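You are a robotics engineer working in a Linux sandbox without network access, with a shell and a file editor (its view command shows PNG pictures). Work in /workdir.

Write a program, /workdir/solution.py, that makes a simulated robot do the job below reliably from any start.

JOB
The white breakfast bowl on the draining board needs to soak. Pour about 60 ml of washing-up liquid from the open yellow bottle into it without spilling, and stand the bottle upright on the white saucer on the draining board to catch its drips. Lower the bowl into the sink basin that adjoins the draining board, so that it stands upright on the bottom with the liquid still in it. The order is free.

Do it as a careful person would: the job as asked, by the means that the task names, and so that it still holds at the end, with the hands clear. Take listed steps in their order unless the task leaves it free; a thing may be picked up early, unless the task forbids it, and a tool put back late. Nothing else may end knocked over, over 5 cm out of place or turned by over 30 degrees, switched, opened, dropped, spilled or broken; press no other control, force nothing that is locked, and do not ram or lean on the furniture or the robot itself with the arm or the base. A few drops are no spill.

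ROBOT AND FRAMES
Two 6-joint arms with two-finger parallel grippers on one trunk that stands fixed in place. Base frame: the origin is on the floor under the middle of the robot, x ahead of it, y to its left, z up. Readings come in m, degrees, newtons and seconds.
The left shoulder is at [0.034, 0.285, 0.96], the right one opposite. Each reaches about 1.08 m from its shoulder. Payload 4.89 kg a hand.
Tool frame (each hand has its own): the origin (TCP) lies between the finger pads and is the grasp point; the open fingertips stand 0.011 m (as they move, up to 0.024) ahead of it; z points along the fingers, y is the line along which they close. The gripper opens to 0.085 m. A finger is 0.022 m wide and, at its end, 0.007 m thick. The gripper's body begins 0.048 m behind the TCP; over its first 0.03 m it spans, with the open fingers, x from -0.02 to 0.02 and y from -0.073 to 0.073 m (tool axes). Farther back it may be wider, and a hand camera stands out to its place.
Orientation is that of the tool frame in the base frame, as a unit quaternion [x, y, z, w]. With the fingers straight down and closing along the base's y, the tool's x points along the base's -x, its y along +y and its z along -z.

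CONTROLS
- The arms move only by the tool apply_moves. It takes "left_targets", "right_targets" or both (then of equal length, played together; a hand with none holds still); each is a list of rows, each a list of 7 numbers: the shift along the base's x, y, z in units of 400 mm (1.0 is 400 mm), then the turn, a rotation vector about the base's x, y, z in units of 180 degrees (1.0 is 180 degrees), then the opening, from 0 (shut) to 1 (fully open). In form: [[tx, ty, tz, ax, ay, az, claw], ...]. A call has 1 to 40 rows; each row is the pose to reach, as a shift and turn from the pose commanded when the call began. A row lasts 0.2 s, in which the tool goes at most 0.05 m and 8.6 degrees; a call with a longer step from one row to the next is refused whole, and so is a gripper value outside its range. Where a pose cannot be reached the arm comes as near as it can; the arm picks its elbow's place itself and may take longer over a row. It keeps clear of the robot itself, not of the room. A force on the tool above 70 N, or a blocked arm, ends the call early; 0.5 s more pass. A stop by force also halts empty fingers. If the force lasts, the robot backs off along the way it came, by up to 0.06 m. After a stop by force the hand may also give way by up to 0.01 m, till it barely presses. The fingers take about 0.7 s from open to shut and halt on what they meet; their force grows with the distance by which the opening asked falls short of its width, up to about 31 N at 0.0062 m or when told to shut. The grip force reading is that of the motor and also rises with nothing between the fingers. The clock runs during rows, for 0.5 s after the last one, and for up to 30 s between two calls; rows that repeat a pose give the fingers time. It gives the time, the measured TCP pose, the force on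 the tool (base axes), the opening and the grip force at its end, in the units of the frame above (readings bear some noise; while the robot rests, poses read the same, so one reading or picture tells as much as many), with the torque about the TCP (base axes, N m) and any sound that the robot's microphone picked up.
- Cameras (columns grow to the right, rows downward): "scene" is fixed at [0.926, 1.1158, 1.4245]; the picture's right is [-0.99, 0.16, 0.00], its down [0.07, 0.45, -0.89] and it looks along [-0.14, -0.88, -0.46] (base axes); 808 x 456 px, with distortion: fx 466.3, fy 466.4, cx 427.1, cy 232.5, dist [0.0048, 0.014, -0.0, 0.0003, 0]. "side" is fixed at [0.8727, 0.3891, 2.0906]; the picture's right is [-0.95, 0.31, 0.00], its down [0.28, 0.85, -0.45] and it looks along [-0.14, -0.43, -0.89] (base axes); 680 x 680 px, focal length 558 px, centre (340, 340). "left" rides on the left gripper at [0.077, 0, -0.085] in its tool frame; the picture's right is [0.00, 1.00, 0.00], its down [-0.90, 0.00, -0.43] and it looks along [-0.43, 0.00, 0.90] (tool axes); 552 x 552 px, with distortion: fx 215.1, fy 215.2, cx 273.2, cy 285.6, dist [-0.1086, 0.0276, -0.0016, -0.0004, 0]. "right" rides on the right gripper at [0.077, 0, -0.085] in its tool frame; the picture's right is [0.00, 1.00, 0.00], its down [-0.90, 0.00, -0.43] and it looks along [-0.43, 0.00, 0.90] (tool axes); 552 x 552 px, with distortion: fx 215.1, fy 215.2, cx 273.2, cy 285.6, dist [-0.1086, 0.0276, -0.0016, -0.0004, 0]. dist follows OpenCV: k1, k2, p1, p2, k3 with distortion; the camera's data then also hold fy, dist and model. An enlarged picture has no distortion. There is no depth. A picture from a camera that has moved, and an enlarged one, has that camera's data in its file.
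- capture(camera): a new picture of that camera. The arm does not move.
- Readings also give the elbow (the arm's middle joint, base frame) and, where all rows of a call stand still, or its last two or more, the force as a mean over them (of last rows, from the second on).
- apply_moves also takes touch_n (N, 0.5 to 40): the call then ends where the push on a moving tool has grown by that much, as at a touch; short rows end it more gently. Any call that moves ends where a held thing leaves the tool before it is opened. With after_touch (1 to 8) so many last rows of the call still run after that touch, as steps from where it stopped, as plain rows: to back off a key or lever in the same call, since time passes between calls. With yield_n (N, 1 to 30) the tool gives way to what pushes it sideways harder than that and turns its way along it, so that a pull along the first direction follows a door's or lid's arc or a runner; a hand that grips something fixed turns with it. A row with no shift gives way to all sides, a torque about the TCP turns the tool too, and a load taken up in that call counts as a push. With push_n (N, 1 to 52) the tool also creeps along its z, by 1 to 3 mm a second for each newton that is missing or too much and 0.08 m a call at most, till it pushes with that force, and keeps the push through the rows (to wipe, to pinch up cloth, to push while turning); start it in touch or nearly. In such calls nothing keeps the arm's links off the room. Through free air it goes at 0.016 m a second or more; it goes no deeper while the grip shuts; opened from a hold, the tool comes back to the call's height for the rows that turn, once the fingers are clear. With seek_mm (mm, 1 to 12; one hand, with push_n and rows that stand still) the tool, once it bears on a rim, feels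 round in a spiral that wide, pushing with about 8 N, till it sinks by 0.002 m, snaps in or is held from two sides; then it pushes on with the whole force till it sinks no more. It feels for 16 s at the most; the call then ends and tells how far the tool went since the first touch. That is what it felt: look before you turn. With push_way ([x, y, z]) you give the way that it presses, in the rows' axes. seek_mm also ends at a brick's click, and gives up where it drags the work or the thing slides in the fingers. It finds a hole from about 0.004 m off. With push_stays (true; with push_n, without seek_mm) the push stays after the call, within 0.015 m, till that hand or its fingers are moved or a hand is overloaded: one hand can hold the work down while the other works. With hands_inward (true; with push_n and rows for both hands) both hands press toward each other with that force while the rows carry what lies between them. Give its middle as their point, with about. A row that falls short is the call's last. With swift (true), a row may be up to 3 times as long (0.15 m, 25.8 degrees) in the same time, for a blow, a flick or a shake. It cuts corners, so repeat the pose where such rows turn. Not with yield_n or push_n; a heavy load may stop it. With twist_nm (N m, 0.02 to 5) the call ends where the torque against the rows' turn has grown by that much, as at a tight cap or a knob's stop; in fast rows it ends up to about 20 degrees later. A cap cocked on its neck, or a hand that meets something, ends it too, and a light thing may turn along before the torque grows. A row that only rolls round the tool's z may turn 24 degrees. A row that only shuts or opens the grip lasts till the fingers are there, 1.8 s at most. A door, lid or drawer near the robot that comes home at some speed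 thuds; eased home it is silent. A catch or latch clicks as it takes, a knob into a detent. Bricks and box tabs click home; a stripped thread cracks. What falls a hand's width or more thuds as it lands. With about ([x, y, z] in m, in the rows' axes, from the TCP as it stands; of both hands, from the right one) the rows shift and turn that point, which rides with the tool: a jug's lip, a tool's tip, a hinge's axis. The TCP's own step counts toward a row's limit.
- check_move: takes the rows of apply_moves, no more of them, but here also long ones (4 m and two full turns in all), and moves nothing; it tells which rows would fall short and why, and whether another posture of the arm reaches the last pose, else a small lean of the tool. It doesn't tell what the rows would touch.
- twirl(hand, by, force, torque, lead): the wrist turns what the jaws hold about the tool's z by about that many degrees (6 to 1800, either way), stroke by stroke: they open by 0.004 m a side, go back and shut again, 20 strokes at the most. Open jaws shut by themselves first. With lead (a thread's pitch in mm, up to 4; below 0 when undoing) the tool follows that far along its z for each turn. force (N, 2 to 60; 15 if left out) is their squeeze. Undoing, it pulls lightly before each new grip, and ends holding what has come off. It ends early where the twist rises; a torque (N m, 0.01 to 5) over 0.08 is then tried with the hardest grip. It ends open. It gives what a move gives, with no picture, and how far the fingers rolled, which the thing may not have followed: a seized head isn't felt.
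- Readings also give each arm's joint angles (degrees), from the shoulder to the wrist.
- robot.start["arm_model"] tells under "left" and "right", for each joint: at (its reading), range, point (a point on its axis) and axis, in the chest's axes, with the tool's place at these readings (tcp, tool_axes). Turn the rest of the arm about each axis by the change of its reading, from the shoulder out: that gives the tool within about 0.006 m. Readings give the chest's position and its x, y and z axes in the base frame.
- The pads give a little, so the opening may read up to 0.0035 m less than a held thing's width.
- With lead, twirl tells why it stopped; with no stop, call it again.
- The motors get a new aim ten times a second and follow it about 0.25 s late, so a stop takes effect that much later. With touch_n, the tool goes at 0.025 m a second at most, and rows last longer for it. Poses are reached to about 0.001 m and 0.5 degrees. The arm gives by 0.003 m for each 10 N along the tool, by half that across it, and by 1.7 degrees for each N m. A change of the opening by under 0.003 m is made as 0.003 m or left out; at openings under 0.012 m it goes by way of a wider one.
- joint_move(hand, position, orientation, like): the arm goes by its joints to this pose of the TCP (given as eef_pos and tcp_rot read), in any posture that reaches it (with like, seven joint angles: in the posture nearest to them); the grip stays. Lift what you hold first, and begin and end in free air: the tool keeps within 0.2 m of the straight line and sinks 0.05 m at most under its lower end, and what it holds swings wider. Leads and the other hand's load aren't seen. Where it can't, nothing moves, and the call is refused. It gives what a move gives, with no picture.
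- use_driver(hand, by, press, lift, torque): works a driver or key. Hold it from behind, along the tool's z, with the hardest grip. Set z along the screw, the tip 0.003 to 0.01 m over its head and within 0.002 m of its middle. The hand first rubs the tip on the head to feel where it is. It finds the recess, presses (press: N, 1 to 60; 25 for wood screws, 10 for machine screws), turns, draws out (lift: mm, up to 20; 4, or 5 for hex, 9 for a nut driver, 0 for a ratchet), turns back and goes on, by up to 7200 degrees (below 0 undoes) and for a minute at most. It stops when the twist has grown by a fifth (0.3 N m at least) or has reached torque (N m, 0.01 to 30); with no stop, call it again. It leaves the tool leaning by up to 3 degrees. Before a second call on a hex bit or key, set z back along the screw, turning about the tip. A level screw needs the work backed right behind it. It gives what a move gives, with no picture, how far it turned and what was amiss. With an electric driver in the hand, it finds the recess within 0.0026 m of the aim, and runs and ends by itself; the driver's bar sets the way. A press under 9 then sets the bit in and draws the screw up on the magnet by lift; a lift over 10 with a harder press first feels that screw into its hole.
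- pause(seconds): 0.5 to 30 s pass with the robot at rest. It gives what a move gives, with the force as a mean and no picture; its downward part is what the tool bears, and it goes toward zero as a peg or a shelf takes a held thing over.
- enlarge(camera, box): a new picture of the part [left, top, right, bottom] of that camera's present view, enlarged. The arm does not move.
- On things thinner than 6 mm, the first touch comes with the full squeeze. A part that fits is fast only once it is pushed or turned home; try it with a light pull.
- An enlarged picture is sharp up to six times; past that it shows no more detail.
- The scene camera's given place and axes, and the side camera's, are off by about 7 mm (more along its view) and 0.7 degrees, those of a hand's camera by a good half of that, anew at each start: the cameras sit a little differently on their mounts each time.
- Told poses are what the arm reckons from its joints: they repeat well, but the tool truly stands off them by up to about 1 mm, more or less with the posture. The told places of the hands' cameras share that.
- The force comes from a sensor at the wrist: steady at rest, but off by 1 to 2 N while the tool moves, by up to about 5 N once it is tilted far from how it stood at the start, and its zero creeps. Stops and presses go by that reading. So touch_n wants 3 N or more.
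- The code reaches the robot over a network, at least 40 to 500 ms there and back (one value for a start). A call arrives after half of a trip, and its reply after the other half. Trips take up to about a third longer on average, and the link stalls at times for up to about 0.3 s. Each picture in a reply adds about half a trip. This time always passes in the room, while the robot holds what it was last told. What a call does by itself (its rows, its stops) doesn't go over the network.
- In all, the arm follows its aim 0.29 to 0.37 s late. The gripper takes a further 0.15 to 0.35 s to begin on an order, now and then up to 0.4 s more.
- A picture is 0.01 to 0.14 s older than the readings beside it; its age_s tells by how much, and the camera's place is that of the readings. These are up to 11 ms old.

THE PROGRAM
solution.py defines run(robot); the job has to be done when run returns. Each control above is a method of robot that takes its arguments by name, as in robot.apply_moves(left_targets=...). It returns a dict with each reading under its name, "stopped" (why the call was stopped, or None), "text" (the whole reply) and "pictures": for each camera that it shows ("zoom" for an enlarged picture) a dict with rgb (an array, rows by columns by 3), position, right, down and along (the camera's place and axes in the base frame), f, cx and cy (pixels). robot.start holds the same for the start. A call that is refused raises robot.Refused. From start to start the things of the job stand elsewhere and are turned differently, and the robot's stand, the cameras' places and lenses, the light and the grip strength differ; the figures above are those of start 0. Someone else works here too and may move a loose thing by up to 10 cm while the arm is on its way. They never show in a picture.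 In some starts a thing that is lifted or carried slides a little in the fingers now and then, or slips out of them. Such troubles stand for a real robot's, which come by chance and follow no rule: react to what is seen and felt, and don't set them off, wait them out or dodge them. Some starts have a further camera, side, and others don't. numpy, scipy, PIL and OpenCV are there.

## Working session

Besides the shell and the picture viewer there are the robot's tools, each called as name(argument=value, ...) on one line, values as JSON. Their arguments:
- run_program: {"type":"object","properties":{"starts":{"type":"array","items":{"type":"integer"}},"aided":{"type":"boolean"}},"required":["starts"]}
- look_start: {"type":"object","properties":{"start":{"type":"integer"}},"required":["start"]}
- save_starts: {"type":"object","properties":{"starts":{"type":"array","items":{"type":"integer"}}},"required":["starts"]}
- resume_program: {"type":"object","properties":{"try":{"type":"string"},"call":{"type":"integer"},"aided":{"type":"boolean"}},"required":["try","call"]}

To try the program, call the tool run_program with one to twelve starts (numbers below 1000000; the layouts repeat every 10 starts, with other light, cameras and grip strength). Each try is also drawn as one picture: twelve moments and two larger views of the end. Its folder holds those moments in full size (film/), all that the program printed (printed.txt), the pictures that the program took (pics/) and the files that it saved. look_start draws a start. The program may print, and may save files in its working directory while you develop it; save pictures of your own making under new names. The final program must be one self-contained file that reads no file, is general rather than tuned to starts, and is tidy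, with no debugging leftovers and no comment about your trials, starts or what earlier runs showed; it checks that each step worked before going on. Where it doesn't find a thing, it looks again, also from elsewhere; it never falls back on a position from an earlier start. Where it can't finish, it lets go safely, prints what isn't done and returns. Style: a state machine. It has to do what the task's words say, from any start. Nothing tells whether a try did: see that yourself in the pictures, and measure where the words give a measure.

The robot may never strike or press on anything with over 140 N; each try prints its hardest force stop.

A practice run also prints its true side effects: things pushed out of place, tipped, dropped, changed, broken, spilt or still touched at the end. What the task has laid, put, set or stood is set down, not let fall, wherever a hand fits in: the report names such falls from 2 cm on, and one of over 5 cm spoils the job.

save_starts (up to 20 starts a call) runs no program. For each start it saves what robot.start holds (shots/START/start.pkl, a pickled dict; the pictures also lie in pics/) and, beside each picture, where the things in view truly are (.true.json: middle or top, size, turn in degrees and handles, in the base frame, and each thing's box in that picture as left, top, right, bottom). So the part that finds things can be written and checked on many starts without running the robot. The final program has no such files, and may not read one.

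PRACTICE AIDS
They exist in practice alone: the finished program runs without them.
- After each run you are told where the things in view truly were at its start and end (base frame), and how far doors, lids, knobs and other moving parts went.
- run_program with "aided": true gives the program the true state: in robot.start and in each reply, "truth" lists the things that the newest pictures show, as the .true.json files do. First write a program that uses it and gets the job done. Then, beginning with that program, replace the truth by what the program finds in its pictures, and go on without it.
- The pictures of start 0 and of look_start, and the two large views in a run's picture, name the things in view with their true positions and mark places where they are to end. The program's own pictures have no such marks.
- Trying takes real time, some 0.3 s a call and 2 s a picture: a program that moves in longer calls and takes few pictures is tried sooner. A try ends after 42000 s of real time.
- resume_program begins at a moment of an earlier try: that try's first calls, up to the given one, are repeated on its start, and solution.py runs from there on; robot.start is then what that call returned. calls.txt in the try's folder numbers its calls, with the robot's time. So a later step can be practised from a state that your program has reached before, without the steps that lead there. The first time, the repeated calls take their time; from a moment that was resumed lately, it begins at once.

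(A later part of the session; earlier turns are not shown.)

```bash
cd /workdir; ls; ls runs | tail -20; grep -h "VARIANT\|DIP" runs/013_start4?/printed.txt | cut -c1-200
```

```text
dev
pics
runs
shots
solution.py
src
start0
view
009_start19
010_start9
011_start12
011_start16
011_start20
011_start28
012_start10
012_start12
012_start16
012_start20
012_start28
013_start41
013_start42
013_start43
013_start44
013_start45
013_start46
013_start47
013_start48
013_start49
VARIANT 8 6 weight 5.95 brim 84.74
DIP call 44 from 73.68 peak 86.24 back 74.60 dose 0.0 total 0.0 (first 0.0) real 135
DIP call 47 from 74.60 peak 87.74 back 75.64 dose 0.0 total 0.0 (first 0.0) real 219
DIP call 52 from 75.64 peak 89.24 back 77.31 dose 1.6 total 1.6 (first 1.6) real 362
DIP call 57 from 77.31 peak 90.73 back 78.52 dose 11.4 total 13.0 (first 13.0) real 368
DIP call 62 from 78.52 peak 91.79 back 80.02 dose 20.6 total 33.6 (first 33.5) real 358
DIP call 67 from 80.02 peak 91.95 back 80.01 dose 21.8 total 55.4 (first 55.4) real 265
DIP call 72 from 80.01 peak 91.28 back 79.33 dose 6.6 total 62.0 (first 62.1) real 249
DIP call 77 from 79.33 peak 92.55 back 80.31 dose 15.8 total 77.8 (first 78.3) real 148
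DIP call 82 from 80.31 peak 92.95 back 80.94 dose 18.6 total 96.3 (first 100.0) real 132
DIP call 87 from 80.94 peak 92.67 back 80.94 dose 11.7 total 108.0 (first 111.8) real 130
VARIANT 6 3 weight 5.57 brim 85.42
DIP call 44 from 75.00 peak 86.92 back 74.94 dose 0.0 total 0.0 (first 0.0) real 16
DIP call 47 from 74.94 peak 88.42 back 76.32 dose 0.0 total 0.0 (first 0.0) real 118
DIP call 50 from 76.32 peak 89.92 back 78.01 dose 0.0 total 0.0 (first 0.0) real 197
DIP call 55 from 78.01 peak 91.42 back 79.44 dose 2.9 total 2.9 (first 2.8) real 292
DIP call 60 from 79.44 peak 93.69 back 81.44 dose 19.1 total 21.9 (first 21.9) real 311
DIP call 65 from 81.44 peak 94.60 back 82.84 dose 34.0 total 55.9 (first 55.9) real 281
DIP call 70 from 82.84 peak 92.23 back 80.18 dose 1.9 total 57.8 (first 60.8) real 273
DIP call 75 from 80.18 peak 94.57 back 82.65 dose 16.3 total 74.1 (first 77.3) real 204
DIP call 80 from 82.65 peak 95.25 back 83.18 dose 21.5 total 95.6 (first 95.9) real 218
DIP call 85 from 83.18 peak 94.43 back 82.26 dose 5.7 total 101.3 (first 104.9) real 131
DIP call 90 from 82.26 peak 94.34 back 82.37 dose 11.8 total 113.1 (first 113.1) real 111
VARIANT 4 2 weight 5.70 brim 85.19
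DIP call 55 from 74.56 peak 86.69 back 74.87 dose 0.0 total 0.0 (first 0.0) real 103
DIP call 58 from 74.87 peak 88.19 back 76.38 dose 0.0 total 0.0 (first 0.0) real 200
DIP call 63 from 76.38 peak 89.69 back 77.48 dose 2.7 total 2.7 (first 2.7) real 269
DIP call 68 from 77.48 peak 92.52 back 80.36 dose 26.6 total 29.3 (first 29.3) real 367
DIP call 73 from 80.36 peak 92.18 back 80.07 dose 23.8 total 53.1 (first 53.1) real 262
DIP call 78 from 80.07 peak 90.50 back 78.81 dose 12.2 total 65.3 (first 68.5) real 218
DIP call 83 from 78.81 peak 92.32 back 80.42 dose 12.8 total 78.1 (first 81.1) real 207
DIP call 88 from 80.42 peak 93.15 back 80.99 dose 16.7 total 94.7 (first 98.4) real 237
DIP call 93 from 80.99 peak 92.65 back 80.58 dose 18.5 total 113.2 (first 117.3) real 108
VARIANT 8 6 weight 5.70 brim 85.19
DIP call 51 from 74.49 peak 86.69 back 75.12 dose 0.0 total 0.0 (first 0.0) real 162
DIP call 54 from 75.12 peak 88.19 back 75.82 dose 0.0 total 0.0 (first 0.0) real 234
DIP call 59 from 75.82 peak 89.69 back 78.00 dose 0.4 total 0.4 (first 0.5) real 355
DIP call 64 from 78.00 peak 91.19 back 79.10 dose 10.5 total 10.9 (first 10.7) real 382
DIP call 69 from 79.10 peak 92.29 back 80.08 dose 15.8 total 26.7 (first 26.7) real 367
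DIP call 74 from 80.08 peak 92.94 back 80.99 dose 30.4 total 57.1 (first 57.2) real 293
DIP call 79 from 80.99 peak 93.15 back 81.34 dose 15.1 total 72.2 (first 72.2) real 250
DIP call 84 from 81.34 peak 93.82 back 81.86 dose 10.5 total 82.7 (first 86.0) real 161
DIP call 89 from 81.86 peak 94.26 back 81.85 dose 20.0 total 102.7 (first 102.5) real 130
VARIANT 6 3 weight 5.85 brim 84.92
DIP call 44 from 74.30 peak 86.42 back 74.54 dose 0.0 total 0.0 (first 0.0) real 111
DIP call 47 from 74.54 peak 87.92 back 75.63 dose 0.0 total 0.0 (first 0.0) real 199
DIP call 50 from 75.63 peak 89.42 back 77.37 dose 0.0 total 0.0 (first 0.0) real 288
DIP call 55 from 77.37 peak 90.92 back 79.27 dose 6.5 total 6.5 (first 6.5) real 307
DIP call 60 from 79.27 peak 92.89 back 80.88 dose 17.5 total 24.1 (first 24.3) real 286
DIP call 65 from 80.88 peak 93.79 back 81.86 dose 28.1 total 52.2 (first 52.2) real 329
DIP call 70 from 81.86 peak 92.27 back 80.01 dose 12.8 total 65.0 (first 65.1) real 188
DIP call 75 from 80.01 peak 93.72 back 81.75 dose 16.2 total 81.2 (first 84.6) real 208
DIP call 80 from 81.75 peak 93.93 back 82.02 dose 13.7 total 94.9 (first 98.8) real 126
DIP call 85 from 82.02 peak 93.82 back 81.74 dose 10.4 total 105.3 (first 109.2) real 108
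VARIANT 4 2 weight 5.70 brim 85.19
DIP call 44 from 74.31 peak 86.69 back 74.94 dose 0.0 total 0.0 (first 0.0) real 106
DIP call 47 from 74.94 peak 88.19 back 76.09 dose 0.0 total 0.0 (first 0.0) real 153
DIP call 50 from 76.09 peak 89.69 back 77.71 dose 0.0 total 0.0 (first 0.0) real 235
DIP call 55 from 77.71 peak 91.19 back 79.04 dose 5.2 total 5.2 (first 5.2) real 250
DIP call 60 from 79.04 peak 93.76 back 81.91 dose 21.4 total 26.6 (first 26.6) real 335
DIP call 65 from 81.91 peak 94.18 back 82.32 dose 28.5 total 55.2 (first 55.1) real 303
DIP call 70 from 82.32 peak 91.74 back 79.62 dose 2.9 total 58.0 (first 61.3) real 184
DIP call 75 from 79.62 peak 94.56 back 82.66 dose 17.4 total 75.4 (first 78.6) real 210
DIP call 80 from 82.66 peak 95.10 back 83.07 dose 17.1 total 92.5 (first 96.0) real 175
DIP call 85 from 83.07 peak 94.52 back 82.32 dose 11.6 total 104.1 (first 107.9) real 110
VARIANT 8 6 weight 6.89 brim 83.01
DIP call 44 from 72.28 peak 84.51 back 72.76 dose 0.0 total 0.0 (first 0.0) real 172
DIP call 47 from 72.76 peak 86.01 back 74.18 dose 0.0 total 0.0 (first 0.0) real 239
DIP call 52 from 74.18 peak 87.51 back 75.52 dose 2.2 total 2.2 (first 2.2) real 391
DIP call 57 from 75.52 peak 88.98 back 76.61 dose 12.9 total 15.1 (first 15.0) real 388
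DIP call 62 from 76.61 peak 89.97 back 78.07 dose 25.6 total 40.7 (first 40.7) real 387
DIP call 67 from 78.07 peak 89.61 back 77.95 dose 20.8 total 61.5 (first 61.5) real 271
DIP call 72 from 77.95 peak 90.26 back 78.11 dose 16.6 total 78.2 (first 78.2) real 234
DIP call 77 from 78.11 peak 90.61 back 78.58 dose 15.5 total 93.6 (first 97.1) real 159
DIP call 82 from 78.58 peak 90.63 back 78.64 dose 17.2 total 110.8 (first 110.6) real 142
VARIANT 6 3 weight 6.85 brim 83.09
DIP call 44 from 72.52 peak 84.59 back 72.80 dose 0.0 total 0.0 (first 0.0) real 129
DIP call 47 from 72.80 peak 86.09 back 73.95 dose 0.0 total 0.0 (first 0.0) real 152
DIP call 52 from 73.95 peak 87.59 back 75.46 dose 1.0 total 1.0 (first 1.0) real 263
DIP call 57 from 75.46 peak 89.09 back 77.08 dose 6.5 total 7.5 (first 7.5) real 295
DIP call 62 from 77.08 peak 91.06 back 79.20 dose 26.3 total 33.8 (first 33.7) real 342
DIP call 67 from 79.20 peak 90.60 back 78.68 dose 21.5 total 55.3 (first 55.4) real 276
DIP call 72 from 78.68 peak 89.31 back 77.20 dose 5.6 total 60.9 (first 61.0) real 198
DIP call 77 from 77.20 peak 91.35 back 79.27 dose 19.6 total 80.6 (first 80.6) real 212
DIP call 82 from 79.27 peak 91.34 back 79.43 dose 15.1 total 95.6 (first 96.1) real 185
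DIP call 87 from 79.43 peak 91.04 back 78.98 dose 8.1 total 103.7 (first 103.8) real 123
VARIANT 4 2 weight 5.45 brim 85.64
DIP call 44 from 74.84 peak 87.14 back 75.34 dose 0.0 total 0.0 (first 0.0) real 121
DIP call 47 from 75.34 peak 88.64 back 76.85 dose 0.0 total 0.0 (first 0.0) real 111
DIP call 50 from 76.85 peak 90.14 back 78.12 dose 0.0 total 0.0 (first 0.0) real 190
DIP call 55 from 78.12 peak 91.64 back 79.20 dose 3.8 total 3.8 (first 3.7) real 265
DIP call 60 from 79.20 peak 94.36 back 82.50 dose 26.5 total 30.3 (first 30.3) real 351
DIP call 65 from 82.50 peak 93.94 back 81.85 dose 11.7 total 42.0 (first 42.0) real 291
DIP call 70 from 81.85 peak 94.16 back 82.32 dose 30.2 total 72.2 (first 72.2) real 235
DIP call 75 from 82.32 peak 93.60 back 81.68 dose 14.9 total 87.1 (first 87.0) real 172
DIP call 80 from 81.68 peak 93.47 back 81.40 dose 3.6 total 90.7 (first 90.7) real 178
DIP call 85 from 81.40 peak 94.33 back 82.30 dose 7.9 total 98.5 (first 98.5) real 108
DIP call 90 from 82.30 peak 94.30 back 82.21 dose 7.3 total 105.8 (first 105.8) real 104
```

```bash
cd /workdir; cat dev/build.sh; cat dev/x2.py; cat dev/dry.py; cat dev/wrap.py; wc src/*
```

```text
#!/bin/bash
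# dev/build.sh [override.py] : solution.py with the logging wrapper;  dev/build.sh final : the plain program
cd /workdir
if [ "$1" = final ]; then cat src/*.py > solution.py; else
{ cat src/*.py; echo; echo "_DEV=r'''"; [ -n "$1" ] && cat "$1"; echo "'''"; cat dev/wrap.py; } > solution.py; fi
python3 -m py_compile solution.py && wc -l solution.py; rm -rf __pycache__
import os,re
_START=int(re.findall(r'start(\d+)',os.getcwd())[-1])
_RISE,_HOLD,_GAIN=[(6,3,10),(4,2,8),(8,6,16)][_START%3]
def _pour(self):
    print('VARIANT',_RISE,_HOLD,'weight %.2f brim %.2f'%(self.weight,brimming_tilt(self.weight)))
    for want in (60,105):
        while self.amount<want-3 and self.dip<110:
            t0=self.tilt(); s=np.linspace(0,1,_RISE+1)[1:]; s=s*s*(3-2*s)
            tilts=np.r_[t0+(self.dip-t0)*s,[self.dip]*_HOLD,self.dip-DIP_DEPTH*np.array([0.35,0.8,1,1,1,1,1])]
            self.right.play([self.right.tool_for(pouring_pose(self.bowl.pose,t)) for t in tilts]); dt=_P.dt
            a=measure_bowl(self.left,self.bowl); a2=a
            if a>self.amount+0.5: a2=measure_bowl(self.left,self.bowl)
            dose=a2-self.amount; self.amount=a2
            print('DIP call %d from %.2f peak %.2f back %.2f dose %.1f total %.1f (first %.1f) real %.0f'%(len(_P.log),t0,self.dip,self.tilt(),dose,a2,a,dt),flush=True)
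            missing=(want if self.amount<want-3 else want+45)-self.amount
            nxt=missing if missing<12 else min(25,max(10,0.65*missing))
            self.dip+= min(1.5,nxt/_GAIN) if dose<1 else (nxt-dose)/_GAIN+dose/55
    return self.end_pouring
Job.pour=_pour
def _dry(self):
    self.amount=60
    return self.end_pouring
Job.pour=_dry


# ======================= development wrapper
import pickle as _pk, functools as _ft, zlib as _zl
np.set_printoptions(precision=4, suppress=True, linewidth=220)
class _Proxy:
    def __init__(s,r): s.r=r; s.start=r.start; s.Refused=r.Refused; s.log=[]; s.truth={}; s.state=''; s.t=0; s.T0=time.time(); s.see(r.start); s.last=r.start
    def see(s,r):
        for t in r.get('truth') or []: s.truth[t['name']]=t
    def __getattr__(s,n):
        f=getattr(s.r,n)
        def g(**kw):
            t=time.time(); r=f(**kw); dt=time.time()-t; s.see(r); t0=s.t; s.t=r.get('time_s',s.t); s.dt=dt
            if 'time_s' in r: s.last=r
            s.log.append((s.state,n,kw,r,dt))
            if dt>8+4*(s.t-t0) and s.state!="pour": print('   slow call',len(s.log),n,'%.0f s real'%dt,'t',s.t)
            if r.get('stopped'): print('   stopped',len(s.log),r['stopped'][:110])
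            extra=[l for l in r['text'].split('\n') if any(w in l for w in('sound','heard','reach','micro')) and n!='check_move']
            if extra: print('   note',len(s.log),extra)
            return r
        return g
_N={'bottle':('washing-up liquid bottle',0.149),'bowl':('breakfast bowl',0.032),'saucer':('saucer',0.008),'basin':('right sink bowl',0)}
_P=None
def _err(name,pose):
    t=_P.truth.get(_N[name][0])
    if t is None: return 'at %s tilt %.1f'%(pose.p,angle_between(pose.axis,UP))
    return 'err %s tilt %.1f/%s'%(((pose.carry(_N[name][1]*UP)-np.array(t.get('centre',t.get('top'))))*1e3).round(1),angle_between(pose.axis,UP),t.get('tilt'))
_fit0=fit_outline; _last=[None]
def fit_outline(*a,**k):
    _last[0]=_fit0(*a,**k); return _last[0]
def _sup(): return 'sup %.2f vis %.2f'%(_last[0].support,_last[0].visible)
def _wrap_thing(n):
    f=getattr(Thing,n)
    def g(self,*a,**k):
        try: f(self,*a,**k)
        except Setback:
            print('   ',n,self.name,'FAILED',_sup(),_err(self.name,_last[0].pose),'old',_err(self.name,self.pose) if self.pose else None); raise
        if _P.state !='pour': print('   ',n,self.name,_err(self.name,self.pose),_sup() if n!='find' else '')
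    setattr(Thing,n,g)
_wrap_thing('find'); _wrap_thing('confirm')
_cbh=Job.check_bottle_hold
def _check_bottle_hold(self,*a):
    try: _cbh(self,*a)
    finally: print('    hold',_err('bottle',self.bottle.pose),_sup(),'hold',self.right.hold.p,self.right.hold.axis,'open',self.right.opening)
Job.check_bottle_hold=_check_bottle_hold
_cwh=Job.check_bowl_hold
def _check_bowl_hold(self,*a):
    try: return _cwh(self,*a)
    finally: print('    bowl hold nominal',_err('bowl',self.bowl.pose),'fit',_err('bowl',_last[0].pose),_sup(),'open',self.left.opening)
Job.check_bowl_hold=_check_bowl_hold
exec(_DEV)
def _wrap_state(n):
    f=getattr(Job,n)
    @_ft.wraps(f)
    def g(self):
        global _J
        _J=self; _P.state=n; print('==',n,'call',len(_P.log),'t',_P.t,'real %.0f'%(time.time()-_P.T0),'weight %.2f'%(self.weight or 0),flush=True); return f(self)
    setattr(Job,n,g)
for _n in 'prepare survey take_bottle aim_bottle pour end_pouring stand_bottle take_bowl lower_bowl inspect recover give_up'.split():
    if hasattr(Job,_n): _wrap_state(_n)
_run=run
def run(robot):
    global _P
    _P=_Proxy(robot)
    try: _run(_P)
    finally:
        print('real %.0f'%(time.time()-_P.T0)); _pk.dump(_P.log,open('log.pkl','wb'))
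   30   166  1189 src/00_head.py
   80   257  2406 src/10_geometry.py
  168   950  7662 src/20_views.py
  167   989  8117 src/30_things.py
   51   326  2791 src/40_liquid.py
   26   208  1518 src/45_plan.py
  144   781  6753 src/50_arms.py
  278  1173 12536 src/60_job.py
  944  4850 42972 total
```

```bash
cd /workdir; cat src/00_head.py src/10_geometry.py src/20_views.py src/30_things.py
```

```text
"""Pour washing-up liquid into the bowl, stand the bottle on the saucer and lower the bowl into the basin."""

import time
from dataclasses import dataclass
from typing import Callable

import cv2
import numpy as np
from scipy.ndimage import map_coordinates
from scipy.optimize import least_squares
from scipy.spatial.transform import Rotation

# The robot (m, s); the gripper's parts and its camera are given in the tool frame.
LEFT_BASE, RIGHT_BASE = np.array([0.06, 0.42, 0.96]), np.array([0.06, -0.42, 0.96])
ROW_TIME, ROW_SHIFT, MOST_ROWS = 0.2, 0.4, 40
OPEN = 0.085
CAMERA_PLACE, CAMERA_TILT = np.array([0.077, 0.0, -0.085]), 25.4
LINK_HOLES = np.array([[0.0176, side * y, z] for side in (-1, 1) for y, z in ((0.0305, -0.0573), (0.0247, -0.0641))])

# The make of the things (m).
COUNTER_HEIGHT = 0.88
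BASIN_HALF, BASIN_DEPTH = (0.25, 0.30), 0.32
BOTTLE_RADIUS, BOTTLE_HEIGHT, NECK_RADIUS = 0.039, 0.298, 0.0135
SHOULDER_HEIGHTS = (0.231, 0.272)
BOWL_RADIUS, BOWL_HEIGHT, BOWL_SLOPE = 0.0678, 0.064, 0.594
FLOOR_RADIUS, FLOOR_HEIGHT = 0.032, 0.0083  # the bowl's inner floor
FILM_DEPTH, GAUGE_DEPTH = 0.0025, 0.0145
SAUCER_RADIUS, SAUCER_HEIGHT, SAUCER_FLOOR = 0.068, 0.016, 0.008


# ---------------------------------------------------------------- geometry

UP = np.array([0.0, 0.0, 1.0])


def unit(v):
    v = np.asarray(v, float)
    return v / np.linalg.norm(v, axis=-1, keepdims=True)


def level(v):
    """The horizontal part of v, as a unit vector."""
    return unit([v[0], v[1], 0.0])


def heading(degrees):
    return np.array([np.cos(np.radians(degrees)), np.sin(np.radians(degrees)), 0.0])


def turn(axis, degrees):
    return Rotation.from_rotvec(unit(axis) * np.radians(degrees)).as_matrix()


def angle_between(a, b):
    return float(np.degrees(np.arccos(np.clip(unit(a) @ unit(b), -1, 1))))


def axes_from(z, x):
    """Rotation matrix with the given z axis, its x axis as near to x as can be."""
    z = unit(z)
    x = unit(np.asarray(x, float) - z * np.dot(x, z))
    return np.column_stack([x, np.cross(z, x), z])


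@dataclass
class Pose:
    p: np.ndarray
    R: np.ndarray

    def __matmul__(self, other):
        return Pose(self.p + self.R @ other.p, self.R @ other.R)

    def inverse(self):
        return Pose(-self.R.T @ self.p, self.R.T)

    def carry(self, points):
        return np.asarray(points, float) @ self.R.T + self.p

    def shifted(self, by):
        return Pose(self.p + np.asarray(by, float), self.R)

    def nudged(self, d):
        """Shifted by d[:3] and turned by the rotation vector d[3:], both in its own axes."""
        return self @ Pose(np.asarray(d[:3]), Rotation.from_rotvec(d[3:6]).as_matrix())

    def toward(self, other, share):
        spin = Rotation.from_matrix(other.R @ self.R.T).as_rotvec()
        return Pose(self.p + share * (other.p - self.p), Rotation.from_rotvec(share * spin).as_matrix() @ self.R)

    def gap(self, other):
        """Distance (m) and angle (degrees) to another pose."""
        spin = Rotation.from_matrix(other.R @ self.R.T).magnitude()
        return float(np.linalg.norm(other.p - self.p)), float(np.degrees(spin))

    @property
    def axis(self):
        return self.R[:, 2]


def standing_at(point):
    return Pose(np.asarray(point, float), np.eye(3))


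def ring(radius, height=0.0, count=72):
    """Points on a level circle round the origin, and their outward directions."""
    a = np.linspace(0, 2 * np.pi, count, endpoint=False)
    outward = np.column_stack([np.cos(a), np.sin(a), np.zeros(count)])
    return outward * np.reshape(radius, (-1, 1)) + height * UP, outward


# ---------------------------------------------------------------- pictures

class View:
    """A picture together with the place and lens of its camera."""

    def __init__(self, picture, tool=None, mount=None, opening=OPEN):
        self.rgb = np.asarray(picture["rgb"], np.float32)
        self.focal = np.array([picture["f"], picture.get("fy", picture["f"])], float)
        self.centre = np.array([picture["cx"], picture["cy"]], float) - 0.5
        self.lens = np.array(picture.get("dist", np.zeros(5)), float)
        self.eye = Pose(np.array(picture["position"], float),
                        np.column_stack([picture["right"], picture["down"], picture["along"]]).astype(float))
        self.tool, self.opening = tool, opening
        if mount is not None:
            self.eye = tool @ mount @ tool.inverse() @ self.eye
        self._maps = {}

    def project(self, points):
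        local = (np.asarray(points, float) - self.eye.p) @ self.eye.R
        depth = local[..., 2]
        x, y = (np.clip(local[..., i] / np.maximum(depth, 1e-3), -4, 4) for i in (0, 1))
        k1, k2, p1, p2, k3 = self.lens
        r2 = x * x + y * y
        gain = 1 + r2 * (k1 + r2 * (k2 + r2 * k3))
        pixels = np.stack([x * gain + 2 * p1 * x * y + p2 * (r2 + 2 * x * x),
                           y * gain + p1 * (r2 + 2 * y * y) + 2 * p2 * x * y], -1) * self.focal + self.centre
        return np.where(depth[..., None] > 1e-3, pixels, -1e3)

    def shows(self, points):
        """Which points lie inside the picture and not behind the camera's own gripper."""
        points = np.asarray(points, float)
        pixels = self.project(points)
        seen = np.all((pixels > 2) & (pixels < np.array(self.rgb.shape[1::-1]) - 3), -1)
        if self.tool is not None:
            into_tool = self.tool.inverse()
            eye, local = into_tool.carry(self.eye.p), into_tool.carry(points)
            gap, stretch = self.opening / 2, 0.013 * np.sqrt(max(0.0, 1 - self.opening / OPEN))
            for height in (0.019, 0.0, -0.012):
                share = (eye[0] - height) / np.maximum(eye[0] - local[..., 0], 1e-6)
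                hit = eye + share[..., None] * (local - eye)
                across, ahead = np.abs(hit[..., 1]) - gap, hit[..., 2] - stretch
                finger = (across > -0.0035) & (across < 0.0155 - 0.8 * ahead) & (ahead < 0.015)
                link = (across > -0.0125) & (across < 0.05) & (ahead < -0.028)
                seen &= ~((finger | link | (ahead < -0.045)) & (share < 1))
        return seen

    def pixel_size(self, point):
        """Metres to a pixel at that point."""
        return float(np.linalg.norm(point - self.eye.p) / self.focal[0])

    def map(self, feature):
        if feature not in self._maps:
            self._maps[feature] = feature(cv2.GaussianBlur(self.rgb, (0, 0), 0.7) + 6).astype(np.float32)
        return self._maps[feature]

    def sample(self, feature, pixels):
        image = self.map(feature)
        flat = np.asarray(pixels).reshape(-1, 2)
        return map_coordinates(image, flat[:, ::-1].T, order=1, mode="nearest").reshape(pixels.shape[:-1])

    def at(self, feature, points):
        return self.sample(feature, self.project(points))


def brightness(rgb):
    return np.log(rgb.mean(-1))


def darkness(rgb):
    return -brightness(rgb)


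def whiteness(rgb):
    return np.log(rgb.min(-1))


def yellowness(rgb):
    red, green, blue = np.moveaxis(np.log(rgb), -1, 0)
    return green - blue - 2.0 * np.maximum(red - green, -0.05)


def blueness(rgb):
    return np.log(rgb[..., 2] / rgb[..., 0])


def redness(rgb):
    return rgb[..., 0]


def dark_spots(rgb):
    shade = brightness(rgb)
    return cv2.GaussianBlur(shade, (0, 0), 6) - cv2.GaussianBlur(shade, (0, 0), 2.5)


def softened(residuals):
    """Residuals whose squares grow only slowly for outliers."""
    return np.sign(residuals) * np.sqrt(np.log1p(residuals * residuals))


def trace_edges(view, feature, points, outward, reach, least):
    """Near each outline point, the place where the feature falls most steeply on the way out.

    Gives the pixels found, the picture's normals there, and which of them are clear edges."""
    pixels = view.project(points)
    sideways = unit(np.cross(points - view.eye.p, outward))
    tangent = unit(view.project(points + 1e-4 * sideways) - pixels + 1e-12)
    normal = tangent[:, ::-1] * [1, -1]
    normal *= np.sign(np.sum((view.project(points + 1e-4 * outward) - pixels) * normal, 1))[:, None]
    half = max(2.5, reach / view.pixel_size(points.mean(0)))
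    steps = np.arange(-half - 1.5, half + 1.51, 0.5)
    profile = sum(view.sample(feature, (pixels + along * tangent)[:, None] + steps[:, None] * normal[:, None])
                  for along in (-1, 0, 1)) / 3
    fall = profile[:, :-4] - profile[:, 4:]
    best = 1 + np.argmax(fall[:, 1:-1] * (1 - 0.4 * (steps[3:-3] / half) ** 2), 1)
    before, peak, after = (fall[np.arange(len(best)), best + k] for k in (-1, 0, 1))
    fine = np.clip(0.25 * (before - after) / np.minimum(before - 2 * peak + after, -1e-6), -0.5, 0.5)
    found = pixels + (steps[best + 2] + fine)[:, None] * normal
    return found, normal, (peak > least) & view.shows(points)


def pad_outline():
    """The edges of the light side faces of the open pads, in the tool frame."""
    points, outward = [], []
    for side in (-1, 1):
        for z in np.linspace(-0.023, 0.004, 10):
            points += [[0.011, side * 0.0441, z], [0.011, side * 0.0496, z]]
            outward += [[0, -side, 0], [0, side, 0]]
        for y in (0.0457, 0.0468, 0.048):
            points.append([0.011, side * y, -0.0266])
            outward.append([0, 0, -1])
    return np.array(points), np.array(outward, float)


def calibrate_mount(picture, tool):
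    """How a hand camera truly sits, from where the open gripper's pads and link holes show in its picture.

    Gives the correction in the tool frame, or None where the fingers are not recognised."""
    view = View(picture)
    told = view.eye = tool.inverse() @ view.eye
    pads, outward = pad_outline()
    steps = np.arange(-0.016, 0.0161, 0.001)
    shifts = np.stack(np.meshgrid(steps, steps, steps), -1).reshape(-1, 1, 3)
    score = np.clip(view.at(dark_spots, LINK_HOLES - shifts) / 0.12, -1, 1).mean(1)
    shifts = shifts[np.argsort(-score)[:1500]]
    stripes = view.at(brightness, pads - 0.0015 * outward - shifts) - view.at(brightness, pads + 0.0015 * outward - shifts)
    score = np.sort(score)[::-1][:1500] + np.clip(stripes / 0.3, -1, 1).mean(1)
    if score.max() < 1.1:
        return None
    leeway = np.array([0.0025, 0.0025, 0.005, 0.004, 0.004, 0.004])
    change = np.concatenate([shifts[score.argmax(), 0] @ told.R, np.zeros(3)]) / leeway
    window = np.stack(np.meshgrid(np.arange(-7, 8), np.arange(-7, 8)), -1).reshape(-1, 2)
    for _ in range(2):
        view.eye = told.nudged(change * leeway)
        around = view.project(LINK_HOLES)[:, None] + window
        weight = view.sample(dark_spots, around)
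        weight = np.maximum(weight - 0.5 * weight.max(1, keepdims=True), 1e-9)
        holes = np.sum(around * weight[..., None], 1) / weight.sum(1, keepdims=True)
        found, normal, clear = trace_edges(view, brightness, pads, outward, 0.0015, 0.08)

        def misses(scaled):
            view.eye = told.nudged(scaled * leeway)
            edges = np.sum((view.project(pads) - found) * normal, 1)[clear]
            return np.concatenate([softened(np.r_[(view.project(LINK_HOLES) - holes).ravel(), edges] / 0.7), scaled])

        change = least_squares(misses, change, diff_step=1e-4).x
    return told.nudged(change * leeway) @ told.inverse()


# ---------------------------------------------------------------- things
# Each thing has a frame of its own: the origin in the middle of its foot, z up along its axis.

def flank(eye, low, high, count):
    """Outline points and normals of a round side between two (height, radius) pairs, seen from the eye."""
    slope = (high[1] - low[1]) / (high[0] - low[0])
    cosine = (low[1] + slope * (eye[2] - low[0])) / max(np.hypot(eye[0], eye[1]), 1e-9)
    if abs(cosine) >= 1:
        return np.zeros((2, 0, 3))
    bearings = np.degrees(np.arctan2(eye[1], eye[0]) + np.array([-1, 1]) * np.arccos(cosine))
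    return np.array([[radius * heading(bearing) + height * UP, unit(heading(bearing) - slope * UP)]
                     for bearing in bearings for height, radius in np.linspace(low, high, count)]).swapaxes(0, 1)


def brim(eye, height, radius, slope, facing, count):
    """Outline points and normals of the top (facing 1) or bottom (facing -1) edge of a round side."""
    points, radial = ring(radius, height, count)
    side = radial - slope * UP
    side_faces, end_faces = np.sum(side * (eye - points), 1), facing * (eye[2] - height)
    outward = unit(abs(end_faces) * side + np.abs(side_faces)[:, None] * facing * UP + 1e-12)
    return np.array([points, outward])[:, side_faces * end_faces < 0]


def bottle_outline(eye):
    """The stretch where the label may lie is left out."""
    return np.concatenate([brim(eye, 0.003, BOTTLE_RADIUS - 0.002, 0.0, -1, 20),
                           flank(eye, (0.012, BOTTLE_RADIUS), (0.042, BOTTLE_RADIUS), 5),
                           flank(eye, (0.195, BOTTLE_RADIUS), (0.225, BOTTLE_RADIUS), 7),
                           flank(eye, (0.238, 0.0346), (0.263, 0.0193), 8),
                           flank(eye, (0.279, NECK_RADIUS), (0.294, NECK_RADIUS), 4),
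                           brim(eye, BOTTLE_HEIGHT, NECK_RADIUS, 0.0, 1, 14)], 1)


def bowl_outline(eye):
    return np.concatenate([brim(eye, BOWL_HEIGHT, BOWL_RADIUS, BOWL_SLOPE, 1, 72),
                           flank(eye, (0.022, BOWL_RADIUS - BOWL_SLOPE * (BOWL_HEIGHT - 0.022)),
                                 (0.056, BOWL_RADIUS - BOWL_SLOPE * (BOWL_HEIGHT - 0.056)), 6)], 1)


def saucer_outline(eye):
    return brim(eye, SAUCER_HEIGHT, SAUCER_RADIUS, 1e3, 1, 60)


def basin_outline(eye):
    """The dark walls' upper edge, and their lower edge round the light floor."""
    points, outward = [], []
    for across, along in ((0, 1), (1, 0)):
        for side in (-1, 1):
            way = side * np.eye(3)[across]
            for share in np.linspace(-0.8, 0.8, 9):
                point = way * BASIN_HALF[across] + share * np.eye(3)[along] * BASIN_HALF[along]
                points += [point + BASIN_DEPTH * UP, point - 0.008 * way]
                outward += [way, -way]
    return np.array([points, outward])


@dataclass(frozen=True)
class Shape:
    outline: Callable  # from the eye's place to outline points and normals, all in the thing's frame
    feature: Callable  # a quality of the pixels that falls on the way out over the outline
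    contrast: float  # a plain fall of that quality
    margin: float  # how far the outline may be off while searching, m
    pivot: float  # the height of the point that is best known when the thing leans, m
    leeway: tuple  # the expected error of a rough place (m) and lean (radians)


BOTTLE = Shape(bottle_outline, yellowness, 0.3, 0.014, 0.18, (0.02, 0.02, 0.003, 0.06, 0.06, 0))
BOWL = Shape(bowl_outline, whiteness, 0.4, 0.008, BOWL_HEIGHT, (0.02, 0.02, 0.002, 0.03, 0.03, 0))
SAUCER = Shape(saucer_outline, whiteness, 0.4, 0.007, SAUCER_HEIGHT, (0.02, 0.02, 0.0015, 0.03, 0.03, 0))
BASIN = Shape(basin_outline, darkness, 0.5, 0.02, BASIN_DEPTH, (0.03, 0.03, 0.004, 0, 0, 0.03))


@dataclass
class Fit:
    pose: Pose
    support: float  # the share of the visible outline that lies on edges
    visible: float  # the share of the outline that the best view shows

    @property
    def sound(self):
        return self.support > 0.6 and self.visible > 0.35


def fit_outline(shape, views, guess, leeway=None, reach=None):
    """Move a thing's pose from its guess till the outline that it casts lies on the pictures' edges."""
    leeway = np.array(shape.leeway if leeway is None else leeway, float)
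    pivot = standing_at(shape.pivot * UP)

    def moved(scaled):
        return (guess @ pivot).nudged(scaled * leeway) @ pivot.inverse()

    def misses(scaled):
        trial = moved(scaled)
        return np.concatenate([np.sum((view.project(trial.carry(points)) - found) * normal, 1) / slack
                               for view, points, found, normal, slack in edges])

    change = np.zeros(6)
    for span in (reach or shape.margin) * np.array([1.2, 0.7, 0.35, 0.15]):
        pose, edges, shown = moved(change), [], []
        for view in views:
            points, outward = shape.outline(pose.inverse().carry(view.eye.p))
            found, normal, clear = trace_edges(view, shape.feature, pose.carry(points), outward @ pose.R.T,
                                               max(span, 0.002), 0.2 * shape.contrast)
            slack = max(0.6, max(0.2 * span, 0.0004) / view.pixel_size(pose.carry(pivot.p)))
            edges.append((view, points[clear], found[clear], normal[clear], slack))
            shown.append(view.shows(pose.carry(points)))
        change = least_squares(lambda scaled: np.concatenate([softened(misses(scaled)), scaled]),
                               change, max_nfev=12, xtol=1e-3, ftol=1e-3, diff_step=1e-4).x
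    support = np.sum(np.abs(misses(change)) < 2.5) / max(1, sum(np.sum(seen) for seen in shown))
    return Fit(moved(change), float(support), max(float(np.mean(seen)) for seen in shown))


def likely_places(shape, views, middle, half):
    """The places within half (x, y) of the middle where the pictures best show the thing's outline, upright."""
    step = shape.margin
    cell = np.stack(np.meshgrid(np.arange(-3.5, 4) * step, np.arange(-3.5, 4) * step, [0.0]), -1).reshape(-1, 1, 3)
    counts = np.ceil(np.asarray(half) / (4 * step)).astype(int)
    places, scores = [], []
    for index in np.ndindex(*counts):
        centre = middle + np.append((np.array(index) - (counts - 1) / 2) * 8 * step, 0.0)
        score = 0.0
        for view in views:
            points, outward = shape.outline(view.eye.p - centre)
            points = centre + cell + points
            fall = view.at(shape.feature, points - step * outward) - view.at(shape.feature, points + step * outward)
            score += np.sum(np.clip(fall / shape.contrast, -0.5, 1) * view.shows(points), 1) / max(1, len(outward))
        places.append(centre + cell[:, 0])
        scores.append(score)
    places, scores = np.concatenate(places), np.concatenate(scores)
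    for _ in range(4):
        best = places[scores.argmax()]
        yield best
        scores[np.linalg.norm(places - best, axis=1) < 4 * step] = -np.inf


def locate(shape, views, middle, half):
    """The pose of a standing thing in that area, or None."""
    fits = [fit_outline(shape, views, standing_at(place)) for place in likely_places(shape, views, middle, half)]
    fits = [fit for fit in fits if fit.sound and angle_between(fit.pose.axis, UP) < 10]
    return max(fits, key=lambda fit: fit.support * min(fit.visible, 0.8)) if fits else None


class Setback(Exception):
    """A step did not work out."""


@dataclass
class Thing:
    name: str
    shape: Shape
    pose: Pose = None

    def find(self, views, area):
        fit = locate(self.shape, views, *area)
        if fit is None:
            raise Setback(f"the {self.name} is not to be seen")
        self.pose = fit.pose

    def confirm(self, views, slack=0.008):
        """Refine the pose from new pictures, in which the thing must still be where it was."""
        fit = fit_outline(self.shape, views, self.pose)
        middle = self.shape.pivot * UP
        if not fit.sound or np.linalg.norm(fit.pose.carry(middle) - self.pose.carry(middle)) > slack:
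            raise Setback(f"the {self.name} is not where it was")
        self.pose = fit.pose
```

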